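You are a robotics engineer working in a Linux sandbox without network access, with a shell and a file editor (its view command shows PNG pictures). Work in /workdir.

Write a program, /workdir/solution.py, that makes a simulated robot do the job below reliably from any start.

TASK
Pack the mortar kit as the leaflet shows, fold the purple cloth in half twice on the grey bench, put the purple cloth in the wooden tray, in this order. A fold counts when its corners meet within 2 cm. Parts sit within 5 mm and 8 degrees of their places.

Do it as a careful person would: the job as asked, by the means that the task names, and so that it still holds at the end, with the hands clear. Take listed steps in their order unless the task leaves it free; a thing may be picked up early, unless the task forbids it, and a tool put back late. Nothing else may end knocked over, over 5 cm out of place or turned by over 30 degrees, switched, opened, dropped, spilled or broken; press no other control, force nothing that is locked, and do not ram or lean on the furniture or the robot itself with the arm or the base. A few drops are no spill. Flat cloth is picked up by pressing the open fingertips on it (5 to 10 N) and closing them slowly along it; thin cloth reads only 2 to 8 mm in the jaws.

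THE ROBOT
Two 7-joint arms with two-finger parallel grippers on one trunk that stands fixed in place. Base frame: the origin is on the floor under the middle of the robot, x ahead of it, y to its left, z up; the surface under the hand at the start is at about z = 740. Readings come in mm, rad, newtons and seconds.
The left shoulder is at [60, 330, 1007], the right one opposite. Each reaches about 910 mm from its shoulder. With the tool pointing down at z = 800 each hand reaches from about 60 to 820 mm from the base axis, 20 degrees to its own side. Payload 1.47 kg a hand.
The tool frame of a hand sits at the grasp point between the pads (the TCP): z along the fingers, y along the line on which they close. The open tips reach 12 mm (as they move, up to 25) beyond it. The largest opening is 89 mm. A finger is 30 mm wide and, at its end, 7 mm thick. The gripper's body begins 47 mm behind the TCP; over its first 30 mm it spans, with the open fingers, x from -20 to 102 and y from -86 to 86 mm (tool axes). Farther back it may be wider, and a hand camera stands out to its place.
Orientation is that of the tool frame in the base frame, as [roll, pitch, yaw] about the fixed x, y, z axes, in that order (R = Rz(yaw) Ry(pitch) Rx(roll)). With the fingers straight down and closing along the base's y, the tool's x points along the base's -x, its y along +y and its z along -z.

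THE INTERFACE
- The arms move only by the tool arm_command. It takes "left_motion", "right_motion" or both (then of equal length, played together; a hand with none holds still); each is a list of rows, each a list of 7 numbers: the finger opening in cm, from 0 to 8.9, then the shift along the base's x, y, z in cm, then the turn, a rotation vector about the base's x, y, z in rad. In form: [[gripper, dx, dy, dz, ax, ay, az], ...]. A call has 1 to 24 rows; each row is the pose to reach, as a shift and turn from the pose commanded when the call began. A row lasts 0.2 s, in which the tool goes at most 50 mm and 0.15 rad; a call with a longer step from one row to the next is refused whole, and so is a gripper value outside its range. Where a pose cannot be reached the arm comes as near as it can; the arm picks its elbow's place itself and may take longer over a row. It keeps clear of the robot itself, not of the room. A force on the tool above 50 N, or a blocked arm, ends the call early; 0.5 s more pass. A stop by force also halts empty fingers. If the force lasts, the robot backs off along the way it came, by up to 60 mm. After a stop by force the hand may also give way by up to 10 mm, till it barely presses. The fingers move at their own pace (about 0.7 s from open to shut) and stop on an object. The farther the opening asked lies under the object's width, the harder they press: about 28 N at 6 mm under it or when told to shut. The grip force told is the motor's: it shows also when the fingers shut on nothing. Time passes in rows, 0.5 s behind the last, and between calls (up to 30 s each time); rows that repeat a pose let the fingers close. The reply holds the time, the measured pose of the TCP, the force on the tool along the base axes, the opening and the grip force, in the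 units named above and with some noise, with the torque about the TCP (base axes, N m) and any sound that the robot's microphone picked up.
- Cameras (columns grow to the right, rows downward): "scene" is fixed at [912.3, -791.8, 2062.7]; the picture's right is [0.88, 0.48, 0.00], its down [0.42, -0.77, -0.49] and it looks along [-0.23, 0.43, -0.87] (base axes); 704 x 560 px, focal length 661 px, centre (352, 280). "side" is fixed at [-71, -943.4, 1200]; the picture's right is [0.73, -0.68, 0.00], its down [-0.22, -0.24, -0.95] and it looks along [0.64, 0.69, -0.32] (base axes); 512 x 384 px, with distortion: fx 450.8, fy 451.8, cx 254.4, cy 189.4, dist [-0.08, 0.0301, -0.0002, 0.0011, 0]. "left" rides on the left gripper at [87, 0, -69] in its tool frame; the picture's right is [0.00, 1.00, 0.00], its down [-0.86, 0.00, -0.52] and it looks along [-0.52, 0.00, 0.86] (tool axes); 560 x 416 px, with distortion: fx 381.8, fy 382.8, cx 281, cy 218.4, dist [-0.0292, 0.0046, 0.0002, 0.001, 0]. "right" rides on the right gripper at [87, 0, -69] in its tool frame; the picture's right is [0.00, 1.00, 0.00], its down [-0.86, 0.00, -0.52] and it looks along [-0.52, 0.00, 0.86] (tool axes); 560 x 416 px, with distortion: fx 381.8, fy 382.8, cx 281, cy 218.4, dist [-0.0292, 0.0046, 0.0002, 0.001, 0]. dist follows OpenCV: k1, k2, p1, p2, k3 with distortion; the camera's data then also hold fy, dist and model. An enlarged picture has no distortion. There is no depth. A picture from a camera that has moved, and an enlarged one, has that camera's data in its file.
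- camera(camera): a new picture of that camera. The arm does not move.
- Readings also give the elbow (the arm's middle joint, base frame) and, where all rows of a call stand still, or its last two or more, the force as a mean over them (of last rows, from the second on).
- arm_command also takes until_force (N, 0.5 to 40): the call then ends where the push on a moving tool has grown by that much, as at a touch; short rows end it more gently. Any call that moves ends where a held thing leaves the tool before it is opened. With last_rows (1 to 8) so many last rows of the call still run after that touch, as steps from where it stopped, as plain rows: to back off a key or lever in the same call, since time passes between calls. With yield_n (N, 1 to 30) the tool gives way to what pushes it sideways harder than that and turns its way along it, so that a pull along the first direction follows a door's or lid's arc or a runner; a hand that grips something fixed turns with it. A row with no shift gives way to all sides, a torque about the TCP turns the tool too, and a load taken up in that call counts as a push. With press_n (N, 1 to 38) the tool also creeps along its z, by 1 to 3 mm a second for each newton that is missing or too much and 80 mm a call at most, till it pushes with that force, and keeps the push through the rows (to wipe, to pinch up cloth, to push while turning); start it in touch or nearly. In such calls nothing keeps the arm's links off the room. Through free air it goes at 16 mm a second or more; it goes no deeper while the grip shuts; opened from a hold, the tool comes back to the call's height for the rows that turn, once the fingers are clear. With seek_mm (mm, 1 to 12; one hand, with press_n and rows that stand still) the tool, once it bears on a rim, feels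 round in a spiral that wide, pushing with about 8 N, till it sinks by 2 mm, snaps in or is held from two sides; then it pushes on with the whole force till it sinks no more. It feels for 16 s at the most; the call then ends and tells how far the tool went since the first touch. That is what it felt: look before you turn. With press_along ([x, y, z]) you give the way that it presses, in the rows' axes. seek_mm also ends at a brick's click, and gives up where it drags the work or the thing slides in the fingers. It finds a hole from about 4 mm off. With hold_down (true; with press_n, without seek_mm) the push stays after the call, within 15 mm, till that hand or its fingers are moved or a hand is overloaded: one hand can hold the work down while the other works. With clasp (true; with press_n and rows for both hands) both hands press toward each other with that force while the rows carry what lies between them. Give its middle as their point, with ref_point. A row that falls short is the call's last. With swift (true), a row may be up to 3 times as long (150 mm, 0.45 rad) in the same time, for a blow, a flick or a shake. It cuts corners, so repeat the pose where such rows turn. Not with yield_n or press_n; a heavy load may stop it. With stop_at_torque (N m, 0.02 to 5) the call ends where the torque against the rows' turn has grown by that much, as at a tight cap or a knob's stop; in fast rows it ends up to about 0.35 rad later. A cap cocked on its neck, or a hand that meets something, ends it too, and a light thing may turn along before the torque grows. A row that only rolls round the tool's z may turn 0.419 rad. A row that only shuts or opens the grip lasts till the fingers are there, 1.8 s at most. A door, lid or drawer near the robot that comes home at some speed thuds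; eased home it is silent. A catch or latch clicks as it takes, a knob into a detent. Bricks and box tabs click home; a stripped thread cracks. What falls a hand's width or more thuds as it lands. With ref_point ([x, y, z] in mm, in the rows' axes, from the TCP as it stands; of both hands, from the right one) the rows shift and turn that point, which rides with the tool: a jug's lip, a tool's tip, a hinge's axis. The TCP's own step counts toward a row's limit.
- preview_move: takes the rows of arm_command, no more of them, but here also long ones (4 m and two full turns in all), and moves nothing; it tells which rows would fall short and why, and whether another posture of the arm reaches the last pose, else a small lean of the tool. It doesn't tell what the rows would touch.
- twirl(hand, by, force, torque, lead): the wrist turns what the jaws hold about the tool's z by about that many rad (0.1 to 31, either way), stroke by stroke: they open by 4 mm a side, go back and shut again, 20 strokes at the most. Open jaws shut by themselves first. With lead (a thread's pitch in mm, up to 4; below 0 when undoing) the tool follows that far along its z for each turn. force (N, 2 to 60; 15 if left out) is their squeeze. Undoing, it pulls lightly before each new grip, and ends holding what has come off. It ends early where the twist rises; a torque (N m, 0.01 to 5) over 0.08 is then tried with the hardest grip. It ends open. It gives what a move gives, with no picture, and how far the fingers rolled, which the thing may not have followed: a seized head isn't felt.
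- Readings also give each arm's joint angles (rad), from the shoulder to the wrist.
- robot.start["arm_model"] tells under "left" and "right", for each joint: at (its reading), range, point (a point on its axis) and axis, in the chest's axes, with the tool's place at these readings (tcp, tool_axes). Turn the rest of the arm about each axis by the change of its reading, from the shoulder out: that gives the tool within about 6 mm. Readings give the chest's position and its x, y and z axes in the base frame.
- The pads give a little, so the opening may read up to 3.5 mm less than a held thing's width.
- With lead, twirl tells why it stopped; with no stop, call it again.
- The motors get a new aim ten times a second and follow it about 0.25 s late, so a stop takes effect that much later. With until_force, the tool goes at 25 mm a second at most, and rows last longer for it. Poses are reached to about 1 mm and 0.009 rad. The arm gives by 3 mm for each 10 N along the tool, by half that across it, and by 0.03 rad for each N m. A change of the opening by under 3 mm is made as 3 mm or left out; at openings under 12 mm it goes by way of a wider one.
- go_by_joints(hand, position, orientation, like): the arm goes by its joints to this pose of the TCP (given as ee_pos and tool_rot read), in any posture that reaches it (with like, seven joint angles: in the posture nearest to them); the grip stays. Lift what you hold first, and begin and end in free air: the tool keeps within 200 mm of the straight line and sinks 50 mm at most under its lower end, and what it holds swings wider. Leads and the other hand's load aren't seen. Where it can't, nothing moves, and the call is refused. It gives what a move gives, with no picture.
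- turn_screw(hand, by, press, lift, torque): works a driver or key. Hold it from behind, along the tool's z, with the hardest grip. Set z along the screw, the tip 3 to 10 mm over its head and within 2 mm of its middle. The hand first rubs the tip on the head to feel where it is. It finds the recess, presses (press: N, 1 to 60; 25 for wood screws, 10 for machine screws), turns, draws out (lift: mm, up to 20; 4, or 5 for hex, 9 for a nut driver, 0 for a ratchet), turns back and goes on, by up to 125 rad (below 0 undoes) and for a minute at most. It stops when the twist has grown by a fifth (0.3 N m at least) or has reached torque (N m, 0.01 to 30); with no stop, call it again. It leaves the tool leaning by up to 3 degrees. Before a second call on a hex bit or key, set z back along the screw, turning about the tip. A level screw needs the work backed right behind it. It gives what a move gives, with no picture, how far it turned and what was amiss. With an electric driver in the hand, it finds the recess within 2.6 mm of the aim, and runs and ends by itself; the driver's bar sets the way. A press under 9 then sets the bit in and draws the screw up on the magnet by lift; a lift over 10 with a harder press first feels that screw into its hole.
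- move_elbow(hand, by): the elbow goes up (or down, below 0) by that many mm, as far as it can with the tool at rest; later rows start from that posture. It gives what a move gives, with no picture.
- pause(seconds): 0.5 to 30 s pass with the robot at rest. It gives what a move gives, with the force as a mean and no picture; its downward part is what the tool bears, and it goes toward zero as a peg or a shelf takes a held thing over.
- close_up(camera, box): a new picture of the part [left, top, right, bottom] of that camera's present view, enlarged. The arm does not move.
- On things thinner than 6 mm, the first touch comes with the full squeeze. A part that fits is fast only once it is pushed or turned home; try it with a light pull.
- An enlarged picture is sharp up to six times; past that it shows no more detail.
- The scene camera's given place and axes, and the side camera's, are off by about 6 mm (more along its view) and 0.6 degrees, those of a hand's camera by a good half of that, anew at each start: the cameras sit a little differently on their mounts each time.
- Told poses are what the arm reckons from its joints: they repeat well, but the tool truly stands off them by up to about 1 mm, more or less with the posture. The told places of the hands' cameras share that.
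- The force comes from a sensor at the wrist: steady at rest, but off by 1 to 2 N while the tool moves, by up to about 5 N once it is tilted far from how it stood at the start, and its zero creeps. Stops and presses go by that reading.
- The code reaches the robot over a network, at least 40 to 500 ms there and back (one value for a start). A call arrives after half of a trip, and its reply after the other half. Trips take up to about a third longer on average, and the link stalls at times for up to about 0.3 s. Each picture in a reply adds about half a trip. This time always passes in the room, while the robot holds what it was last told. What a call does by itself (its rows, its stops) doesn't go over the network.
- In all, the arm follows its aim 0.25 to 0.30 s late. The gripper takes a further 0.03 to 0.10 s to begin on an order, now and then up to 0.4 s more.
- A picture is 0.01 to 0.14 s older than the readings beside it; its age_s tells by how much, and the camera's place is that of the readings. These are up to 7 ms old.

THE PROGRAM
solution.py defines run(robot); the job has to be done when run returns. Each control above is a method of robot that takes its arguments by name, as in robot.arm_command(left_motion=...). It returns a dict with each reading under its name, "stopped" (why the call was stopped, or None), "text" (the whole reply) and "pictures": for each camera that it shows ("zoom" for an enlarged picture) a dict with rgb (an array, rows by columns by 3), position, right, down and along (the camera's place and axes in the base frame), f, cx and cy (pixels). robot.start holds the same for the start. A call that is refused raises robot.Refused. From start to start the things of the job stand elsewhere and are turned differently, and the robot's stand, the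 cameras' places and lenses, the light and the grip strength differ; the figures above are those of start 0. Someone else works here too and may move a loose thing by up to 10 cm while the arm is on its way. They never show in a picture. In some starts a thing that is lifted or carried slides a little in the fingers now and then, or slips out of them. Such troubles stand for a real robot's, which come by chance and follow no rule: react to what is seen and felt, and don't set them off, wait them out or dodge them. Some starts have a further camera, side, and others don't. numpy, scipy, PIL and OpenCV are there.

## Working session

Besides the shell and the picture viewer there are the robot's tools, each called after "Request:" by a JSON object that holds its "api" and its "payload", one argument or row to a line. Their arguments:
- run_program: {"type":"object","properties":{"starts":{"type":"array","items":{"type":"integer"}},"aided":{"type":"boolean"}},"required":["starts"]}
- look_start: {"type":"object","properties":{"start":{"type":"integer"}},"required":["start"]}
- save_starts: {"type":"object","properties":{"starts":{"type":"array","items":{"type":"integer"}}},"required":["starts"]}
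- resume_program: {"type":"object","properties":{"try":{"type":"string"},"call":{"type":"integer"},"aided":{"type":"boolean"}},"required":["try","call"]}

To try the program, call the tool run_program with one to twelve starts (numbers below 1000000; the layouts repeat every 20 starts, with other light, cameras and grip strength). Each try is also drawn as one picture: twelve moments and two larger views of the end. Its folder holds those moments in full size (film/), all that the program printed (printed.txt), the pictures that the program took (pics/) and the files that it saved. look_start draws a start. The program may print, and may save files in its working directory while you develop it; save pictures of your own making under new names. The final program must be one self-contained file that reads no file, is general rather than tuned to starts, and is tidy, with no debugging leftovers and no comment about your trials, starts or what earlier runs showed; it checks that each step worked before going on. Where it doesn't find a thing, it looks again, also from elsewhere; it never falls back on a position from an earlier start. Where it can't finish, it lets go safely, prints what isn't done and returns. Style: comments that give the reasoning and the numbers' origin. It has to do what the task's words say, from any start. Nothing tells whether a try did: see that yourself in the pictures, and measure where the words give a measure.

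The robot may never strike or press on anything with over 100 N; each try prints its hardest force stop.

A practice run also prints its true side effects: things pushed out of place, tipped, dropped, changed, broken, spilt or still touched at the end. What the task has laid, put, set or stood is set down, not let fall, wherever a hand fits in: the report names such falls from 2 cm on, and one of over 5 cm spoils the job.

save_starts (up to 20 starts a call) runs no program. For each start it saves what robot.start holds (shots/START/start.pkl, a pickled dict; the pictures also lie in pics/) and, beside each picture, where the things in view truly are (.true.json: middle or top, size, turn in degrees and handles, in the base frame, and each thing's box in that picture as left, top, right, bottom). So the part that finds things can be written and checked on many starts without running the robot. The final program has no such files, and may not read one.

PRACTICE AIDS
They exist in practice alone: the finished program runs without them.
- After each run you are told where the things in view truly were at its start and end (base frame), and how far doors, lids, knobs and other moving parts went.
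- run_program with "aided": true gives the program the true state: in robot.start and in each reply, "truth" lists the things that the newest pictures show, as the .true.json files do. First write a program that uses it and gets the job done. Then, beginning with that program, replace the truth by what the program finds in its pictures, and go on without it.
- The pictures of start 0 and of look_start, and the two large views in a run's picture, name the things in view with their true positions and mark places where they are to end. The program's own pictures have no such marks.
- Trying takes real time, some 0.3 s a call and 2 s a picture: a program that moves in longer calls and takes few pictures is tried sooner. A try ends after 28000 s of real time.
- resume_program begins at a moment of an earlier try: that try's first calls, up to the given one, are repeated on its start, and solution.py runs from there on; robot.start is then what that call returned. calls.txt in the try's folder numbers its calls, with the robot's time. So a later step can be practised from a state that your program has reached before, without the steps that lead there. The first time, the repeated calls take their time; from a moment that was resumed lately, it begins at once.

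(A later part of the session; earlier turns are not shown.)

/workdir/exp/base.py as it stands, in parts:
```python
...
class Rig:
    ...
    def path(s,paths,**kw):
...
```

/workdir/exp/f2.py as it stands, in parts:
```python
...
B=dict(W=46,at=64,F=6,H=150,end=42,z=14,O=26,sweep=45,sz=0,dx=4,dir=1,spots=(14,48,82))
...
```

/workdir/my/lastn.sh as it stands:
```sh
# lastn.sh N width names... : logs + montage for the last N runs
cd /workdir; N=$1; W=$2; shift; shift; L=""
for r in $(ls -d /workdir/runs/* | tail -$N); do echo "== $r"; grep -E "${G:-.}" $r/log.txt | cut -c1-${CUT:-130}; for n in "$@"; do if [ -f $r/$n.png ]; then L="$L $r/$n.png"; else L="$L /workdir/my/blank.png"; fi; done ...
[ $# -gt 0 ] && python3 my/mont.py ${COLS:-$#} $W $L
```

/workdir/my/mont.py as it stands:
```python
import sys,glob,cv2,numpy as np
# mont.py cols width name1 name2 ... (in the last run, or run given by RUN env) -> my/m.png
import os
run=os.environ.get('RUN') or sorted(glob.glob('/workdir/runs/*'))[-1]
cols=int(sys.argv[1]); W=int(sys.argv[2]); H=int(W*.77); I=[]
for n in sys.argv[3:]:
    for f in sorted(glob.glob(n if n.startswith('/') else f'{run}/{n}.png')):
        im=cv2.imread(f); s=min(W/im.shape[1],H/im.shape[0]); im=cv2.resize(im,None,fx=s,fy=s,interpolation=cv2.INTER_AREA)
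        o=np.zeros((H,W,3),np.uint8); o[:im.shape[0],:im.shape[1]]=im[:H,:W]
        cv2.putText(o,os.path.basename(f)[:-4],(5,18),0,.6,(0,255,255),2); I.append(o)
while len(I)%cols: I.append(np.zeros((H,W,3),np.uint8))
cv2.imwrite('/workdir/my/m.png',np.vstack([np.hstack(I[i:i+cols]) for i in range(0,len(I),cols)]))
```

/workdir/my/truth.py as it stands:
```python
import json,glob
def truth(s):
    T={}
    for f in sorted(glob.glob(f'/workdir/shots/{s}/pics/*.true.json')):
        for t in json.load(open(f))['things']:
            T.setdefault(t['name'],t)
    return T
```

Request:
{"api": "resume_program", "payload": {
  "try": "019_start1",
  "call": 32,
  "aided": true
}}

```text
start 1: the program ran to its end; ended at 119 s after 23 calls; force stops 0; side effects: none; picture: runs/024_start1/film.png
truly, at the start (base frame, mm): brass mortar middle [526.0, 528.0, 762.0], turned -14.0 degrees; cup sieve middle [450.0, 276.0, 754.0], turned 8.0 degrees; knobbed cover middle [378.0, 105.0, 754.0], turned 73.0 degrees; brass pestle middle [371.0, 436.0, 751.0], turned -60.0 degrees; small brush middle [315.0, 214.0, 747.0], turned 116.0 degrees; powder scoop middle [346.0, -62.0, 748.0], turned -166.0 degrees; purple cloth middle [565.0, -69.0, 741.0], its own corners [[407.0, -245.0, 741.0], [689.0, -263.0, 741.0], [717.0, 100.0, 741.0], [434.0, 117.0, 741.0]], 100% lying open; grey bench top [620.0, -50.0, 740.0], turned -90.0 degrees; wipe tray top [612.0, -449.0, 745.0], turned -116.0 degrees; wooden tray middle [612.0, -449.0, 755.0], turned -116.0 degrees; kit board middle [587.0, 278.0, 754.0], turned -90.0 degrees
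truly, at the end (base frame, mm): brass mortar middle [526.0, 528.0, 762.0], turned -14.0 degrees; cup sieve middle [450.0, 276.0, 754.0], turned 8.0 degrees; knobbed cover middle [378.0, 105.0, 754.0], turned 73.0 degrees; brass pestle middle [371.0, 436.0, 751.0], turned -60.0 degrees; small brush middle [315.0, 214.0, 747.0], turned 116.0 degrees; powder scoop middle [346.0, -62.0, 748.0], turned -166.0 degrees; purple cloth middle [606.0, -449.0, 750.0], its own corners [[705.0, -413.0, 756.0], [699.0, -403.0, 754.0], [702.0, -385.0, 748.0], [699.0, -388.0, 746.0]], 29% lying open; grey bench top [620.0, -50.0, 740.0], turned -90.0 degrees; wipe tray top [612.0, -449.0, 745.0], turned -116.0 degrees; wooden tray middle [612.0, -449.0, 755.0], turned -116.0 degrees; kit board middle [587.0, 278.0, 754.0], turned -90.0 degrees
```

```bash
cd /workdir && G='dict|wp|up|spread6' sh my/lastn.sh 2 400 s0 s1 s2 s5 r6; cp my/m.png my/m2.png
```

```text
== /workdir/runs/023_start1
dict(wp=[(-8,0,30,40),(30,0,30,40),(30,0,10,40),(30,1,22,0)])
[7] wp r: p=[538, -18, 752] F=[0, 0, 1] w=39.8
[9] wp r: p=[538, -18, 743] F=[0, 0, 2] w=39.8
[11] wp r: p=[536, -33, 744] F=[0, 3, 2] w=8.2
[15] up r: p=[677, -314, 799] F=[0, 0, 0] w=3.5
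spread6 34 [[16, -26, 9], [3, -14, 8], [1, 5, 2]]
== /workdir/runs/024_start1
dict(wp=[(-8,0,30,44),(22,0,30,44),(22,0,9,44),(36,4,15,0)])
[7] wp r: p=[537, -25, 752] F=[0, 0, 1] w=43.7
[9] wp r: p=[538, -22, 743] F=[0, 0, 2] w=43.7
[11] wp r: p=[537, -28, 746] F=[0, 0, 3] w=6.6
[15] up r: p=[678, -313, 799] F=[0, 0, 1] w=3.5
spread6 29 [[15, -21, 10], [5, -14, 8], [2, 4, 2]]
```

View /workdir/my/m2.png

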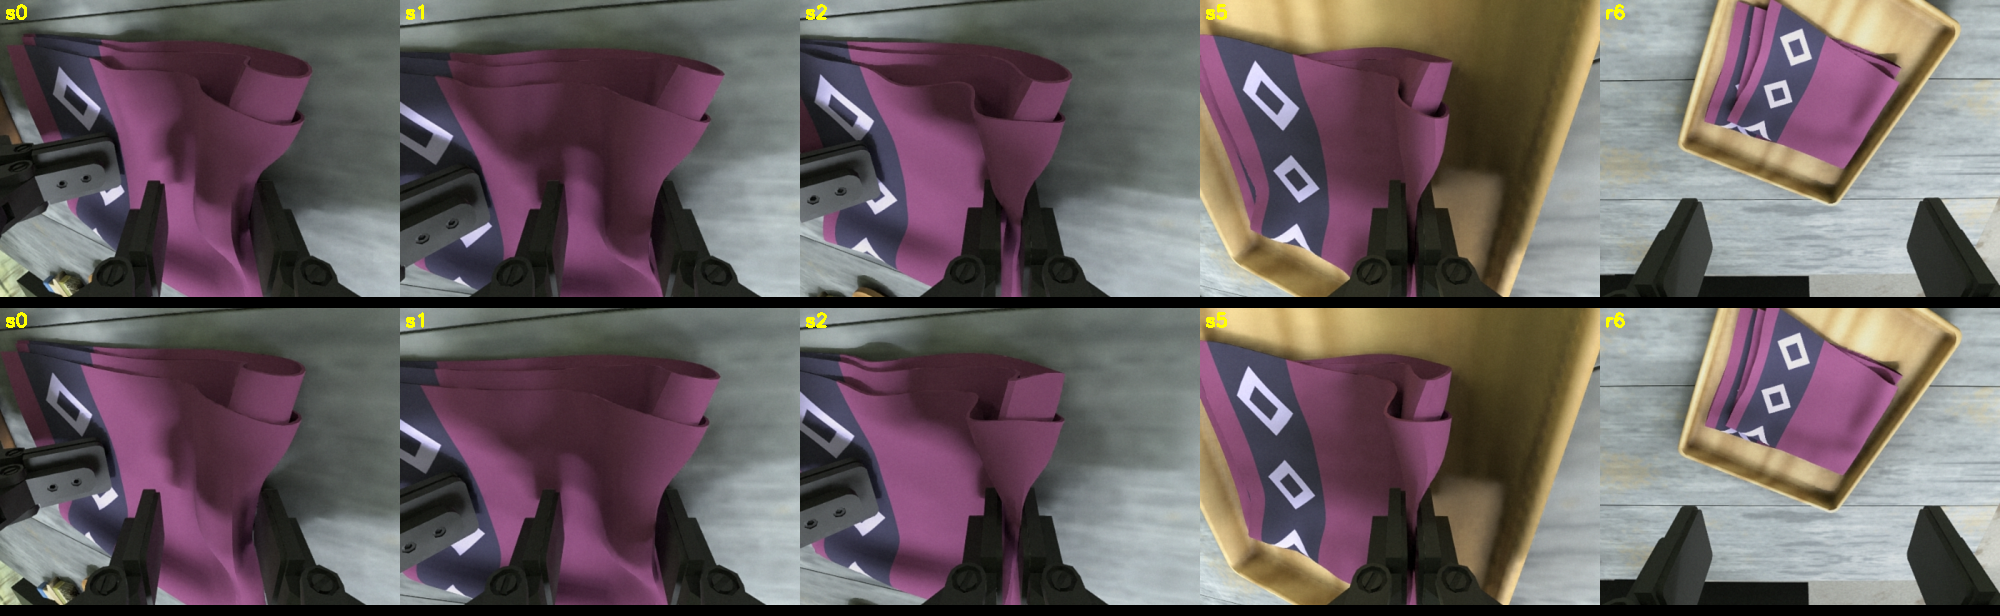

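```bash
cd /workdir
ls shots/4/pics shots/10/pics | head -30; python3 my/mont.py 2 700 /workdir/shots/4/pics/000_scene.png /workdir/shots/10/pics/000_scene.png /workdir/shots/4/pics/000_right.png /workdir/shots/10/pics/000_left.png; python3 - <<'EOF'
import sys; sys.path.insert(0,'/workdir/my')
from truth import truth
print([ (s,int(truth(s)['kit board']['centre'][0])+33) for s in range(20)])
EOF
```

```text
shots/10/pics:
000_left.json
000_left.png
000_left.true.json
000_right.json
000_right.png
000_right.true.json
000_scene.json
000_scene.png
000_scene.true.json
000_side.json
000_side.png
000_side.true.json

shots/4/pics:
000_left.json
000_left.png
000_left.true.json
000_right.json
000_right.png
000_right.true.json
000_scene.json
000_scene.png
000_scene.true.json
000_side.json
000_side.png
000_side.true.json
[(0, 670), (1, 620), (2, 620), (3, 620), (4, 570), (5, 620), (6, 570), (7, 620), (8, 620), (9, 620), (10, 570), (11, 670), (12, 720), (13, 570), (14, 720), (15, 620), (16, 620), (17, 670), (18, 570), (19, 620)]
```

View /workdir/my/m.png

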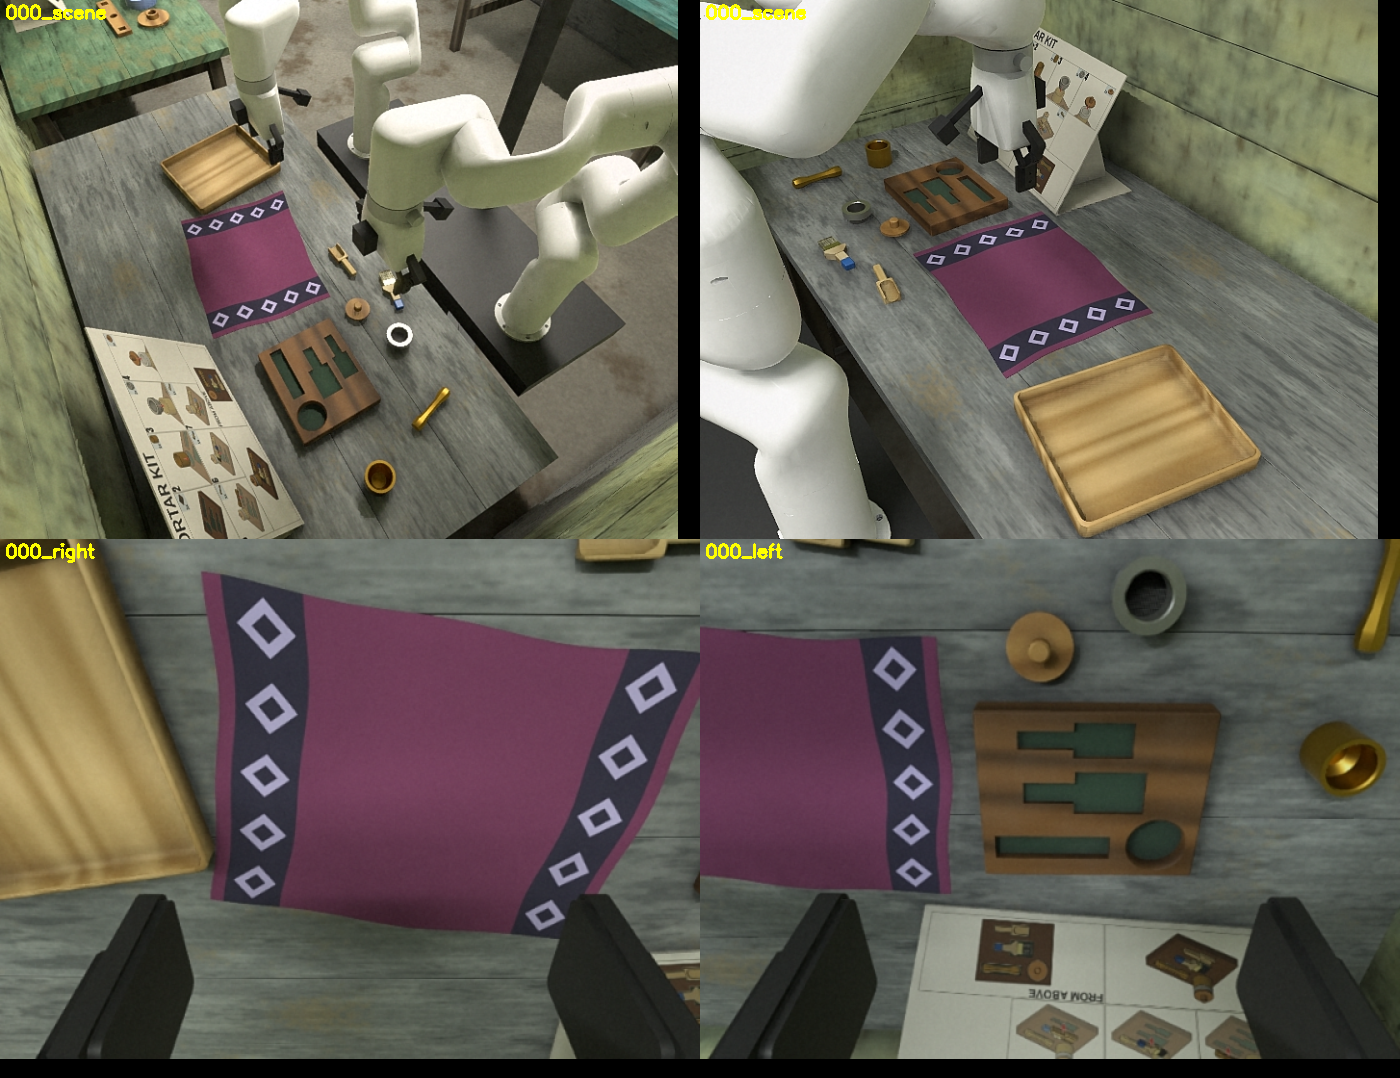

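```bash
cd /workdir && cat > queue.txt <<'EOF'
dict(wp=[(-8,0,50,36),(24,0,50,36),(33,11,50,0)],hold=88,hl=20)
dict(wp=[(-8,0,50,30),(20,0,50,30),(35,18,50,0)],hold=88,hl=20)
dict(wp=[(-8,0,52,24),(16,0,52,24),(20,3,52,0)],hold=80,hl=20)
EOF
```

```text
(no output)
```

Request:
{"api": "resume_program", "payload": {
  "try": "019_start1",
  "call": 32,
  "aided": true
}}

```text
start 1: the program ran to its end; ended at 127 s after 21 calls; force stops 0; side effects: none; picture: runs/025_start1/film.png
truly, at the start (base frame, mm): brass mortar middle [526.0, 528.0, 762.0], turned -14.0 degrees; cup sieve middle [450.0, 276.0, 754.0], turned 8.0 degrees; knobbed cover middle [378.0, 105.0, 754.0], turned 73.0 degrees; brass pestle middle [371.0, 436.0, 751.0], turned -60.0 degrees; small brush middle [315.0, 214.0, 747.0], turned 116.0 degrees; powder scoop middle [346.0, -62.0, 748.0], turned -166.0 degrees; purple cloth middle [565.0, -69.0, 741.0], its own corners [[407.0, -245.0, 741.0], [689.0, -263.0, 741.0], [717.0, 100.0, 741.0], [434.0, 117.0, 741.0]], 100% lying open; grey bench top [620.0, -50.0, 740.0], turned -90.0 degrees; wipe tray top [612.0, -449.0, 745.0], turned -116.0 degrees; wooden tray middle [612.0, -449.0, 755.0], turned -116.0 degrees; kit board middle [587.0, 278.0, 754.0], turned -90.0 degrees
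truly, at the end (base frame, mm): brass mortar middle [526.0, 528.0, 762.0], turned -14.0 degrees; cup sieve middle [450.0, 276.0, 754.0], turned 8.0 degrees; knobbed cover middle [378.0, 105.0, 754.0], turned 73.0 degrees; brass pestle middle [371.0, 436.0, 751.0], turned -60.0 degrees; small brush middle [315.0, 214.0, 747.0], turned 116.0 degrees; powder scoop middle [346.0, -62.0, 748.0], turned -166.0 degrees; purple cloth middle [607.0, -435.0, 750.0], its own corners [[703.0, -388.0, 756.0], [696.0, -381.0, 754.0], [695.0, -372.0, 765.0], [694.0, -372.0, 754.0]], 28% lying open; grey bench top [620.0, -50.0, 740.0], turned -90.0 degrees; wipe tray top [612.0, -449.0, 745.0], turned -116.0 degrees; wooden tray middle [612.0, -449.0, 755.0], turned -116.0 degrees; kit board middle [587.0, 278.0, 754.0], turned -90.0 degrees
```

Request:
{"api": "resume_program", "payload": {
  "try": "019_start1",
  "call": 32,
  "aided": true
}}

```text
start 1: the program ran to its end; ended at 117 s after 21 calls; force stops 0; side effects: none; picture: runs/026_start1/film.png
truly, at the start (base frame, mm): brass mortar middle [526.0, 528.0, 762.0], turned -14.0 degrees; cup sieve middle [450.0, 276.0, 754.0], turned 8.0 degrees; knobbed cover middle [378.0, 105.0, 754.0], turned 73.0 degrees; brass pestle middle [371.0, 436.0, 751.0], turned -60.0 degrees; small brush middle [315.0, 214.0, 747.0], turned 116.0 degrees; powder scoop middle [346.0, -62.0, 748.0], turned -166.0 degrees; purple cloth middle [565.0, -69.0, 741.0], its own corners [[407.0, -245.0, 741.0], [689.0, -263.0, 741.0], [717.0, 100.0, 741.0], [434.0, 117.0, 741.0]], 100% lying open; grey bench top [620.0, -50.0, 740.0], turned -90.0 degrees; wipe tray top [612.0, -449.0, 745.0], turned -116.0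 degrees; wooden tray middle [612.0, -449.0, 755.0], turned -116.0 degrees; kit board middle [587.0, 278.0, 754.0], turned -90.0 degrees
truly, at the end (base frame, mm): brass mortar middle [526.0, 528.0, 762.0], turned -14.0 degrees; cup sieve middle [450.0, 276.0, 754.0], turned 8.0 degrees; knobbed cover middle [378.0, 105.0, 754.0], turned 73.0 degrees; brass pestle middle [371.0, 436.0, 751.0], turned -60.0 degrees; small brush middle [315.0, 214.0, 747.0], turned 116.0 degrees; powder scoop middle [346.0, -62.0, 748.0], turned -166.0 degrees; purple cloth middle [607.0, -435.0, 750.0], its own corners [[706.0, -391.0, 756.0], [699.0, -384.0, 754.0], [698.0, -374.0, 763.0], [697.0, -373.0, 746.0]], 28% lying open; grey bench top [620.0, -50.0, 740.0], turned -90.0 degrees; wipe tray top [612.0, -449.0, 745.0], turned -116.0 degrees; wooden tray middle [612.0, -449.0, 755.0], turned -116.0 degrees; kit board middle [587.0, 278.0, 754.0], turned -90.0 degrees
```

Request:
{"api": "resume_program", "payload": {
  "try": "019_start1",
  "call": 32,
  "aided": true
}}

```text
start 1: the program ran to its end; ended at 118 s after 21 calls; force stops 0; side effects: none; picture: runs/027_start1/film.png
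truly, at the start (base frame, mm): brass mortar middle [526.0, 528.0, 762.0], turned -14.0 degrees; cup sieve middle [450.0, 276.0, 754.0], turned 8.0 degrees; knobbed cover middle [378.0, 105.0, 754.0], turned 73.0 degrees; brass pestle middle [371.0, 436.0, 751.0], turned -60.0 degrees; small brush middle [315.0, 214.0, 747.0], turned 116.0 degrees; powder scoop middle [346.0, -62.0, 748.0], turned -166.0 degrees; purple cloth middle [565.0, -69.0, 741.0], its own corners [[407.0, -245.0, 741.0], [689.0, -263.0, 741.0], [717.0, 100.0, 741.0], [434.0, 117.0, 741.0]], 100% lying open; grey bench top [620.0, -50.0, 740.0], turned -90.0 degrees; wipe tray top [612.0, -449.0, 745.0], turned -116.0 degrees; wooden tray middle [612.0, -449.0, 755.0], turned -116.0 degrees; kit board middle [587.0, 278.0, 754.0], turned -90.0 degrees
truly, at the end (base frame, mm): brass mortar middle [526.0, 528.0, 762.0], turned -14.0 degrees; cup sieve middle [450.0, 276.0, 754.0], turned 8.0 degrees; knobbed cover middle [378.0, 105.0, 754.0], turned 73.0 degrees; brass pestle middle [371.0, 436.0, 751.0], turned -60.0 degrees; small brush middle [315.0, 214.0, 747.0], turned 116.0 degrees; powder scoop middle [346.0, -62.0, 748.0], turned -166.0 degrees; purple cloth middle [612.0, -437.0, 750.0], its own corners [[713.0, -391.0, 757.0], [708.0, -384.0, 753.0], [708.0, -384.0, 748.0], [705.0, -388.0, 746.0]], 27% lying open; grey bench top [620.0, -50.0, 740.0], turned -90.0 degrees; wipe tray top [612.0, -449.0, 745.0], turned -116.0 degrees; wooden tray middle [612.0, -449.0, 755.0], turned -116.0 degrees; kit board middle [587.0, 278.0, 754.0], turned -90.0 degrees
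```

```bash
cd /workdir && G='dict|wp|up|spread6' sh my/lastn.sh 3 420 s0 s1 s5 r6
```

```text
== /workdir/runs/025_start1
dict(wp=[(-8,0,50,36),(24,0,50,36),(33,11,50,0)],hold=88,hl=20)
[7] wp r: p=[537, -31, 759] F=[0, 1, 1] w=35.9
[9] wp r: p=[537, -31, 759] F=[0, 1, 1] w=5.1
[13] up r: p=[678, -314, 800] F=[0, 1, 0] w=5.1
spread6 20 [[14, -12, 2], [5, -8, 0], [1, 0, 11]]
== /workdir/runs/026_start1
dict(wp=[(-8,0,50,30),(20,0,50,30),(35,18,50,0)],hold=88,hl=20)
[7] wp r: p=[536, -37, 757] F=[1, 1, 1] w=30.0
[9] wp r: p=[538, -30, 766] F=[1, 1, 1] w=4.7
[13] up r: p=[677, -314, 800] F=[0, 1, 0] w=4.3
spread6 22 [[15, -14, 10], [6, -10, 8], [1, -1, 17]]
== /workdir/runs/027_start1
dict(wp=[(-8,0,52,24),(16,0,52,24),(20,3,52,0)],hold=80,hl=20)
[7] wp r: p=[536, -44, 755] F=[0, 1, 1] w=23.8
[9] wp r: p=[536, -44, 752] F=[1, 1, 1] w=10.9
[13] up r: p=[677, -314, 800] F=[0, 0, 0] w=10.9
spread6 13 [[9, 0, 11], [1, 5, 7], [1, 5, 2]]
```

View /workdir/my/m.png

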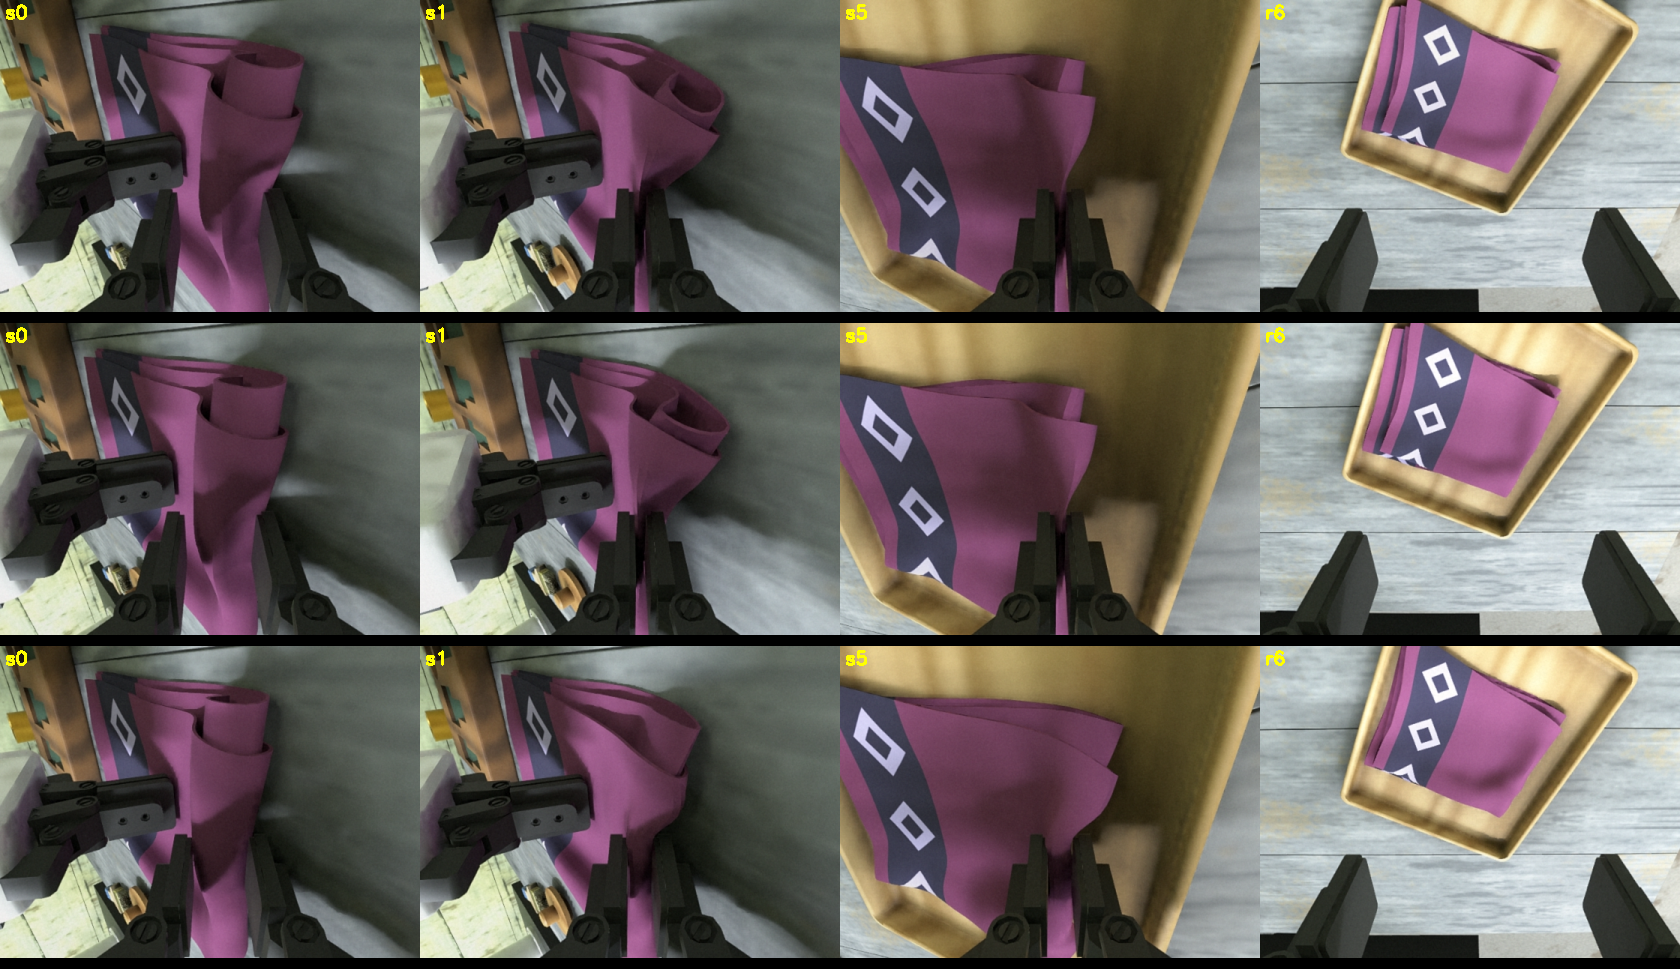

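```bash
cd /workdir
cat > exp/v20.py <<'EOF'
def nip(W,s,**k): return dict(wp=[(-10,0,52,W),(s,0,52,W),(s+4,3,52,0)],hold=80,hl=20,end=72,**k)
V={0:nip(24,16),3:nip(24,16),15:nip(24,16),16:nip(24,16),8:nip(24,10),19:nip(24,10),5:nip(24,10),10:nip(29,13),2:nip(29,13),4:nip(20,13),7:nip(20,13),6:nip(24,13,at=80)}
B['dx']=0
EOF
cat exp/base.py exp/cl.py exp/ml.py exp/f2.py exp/e19.py exp/v20.py > solution.py; python3 -c "import solution"
```

```text
(no output)
```

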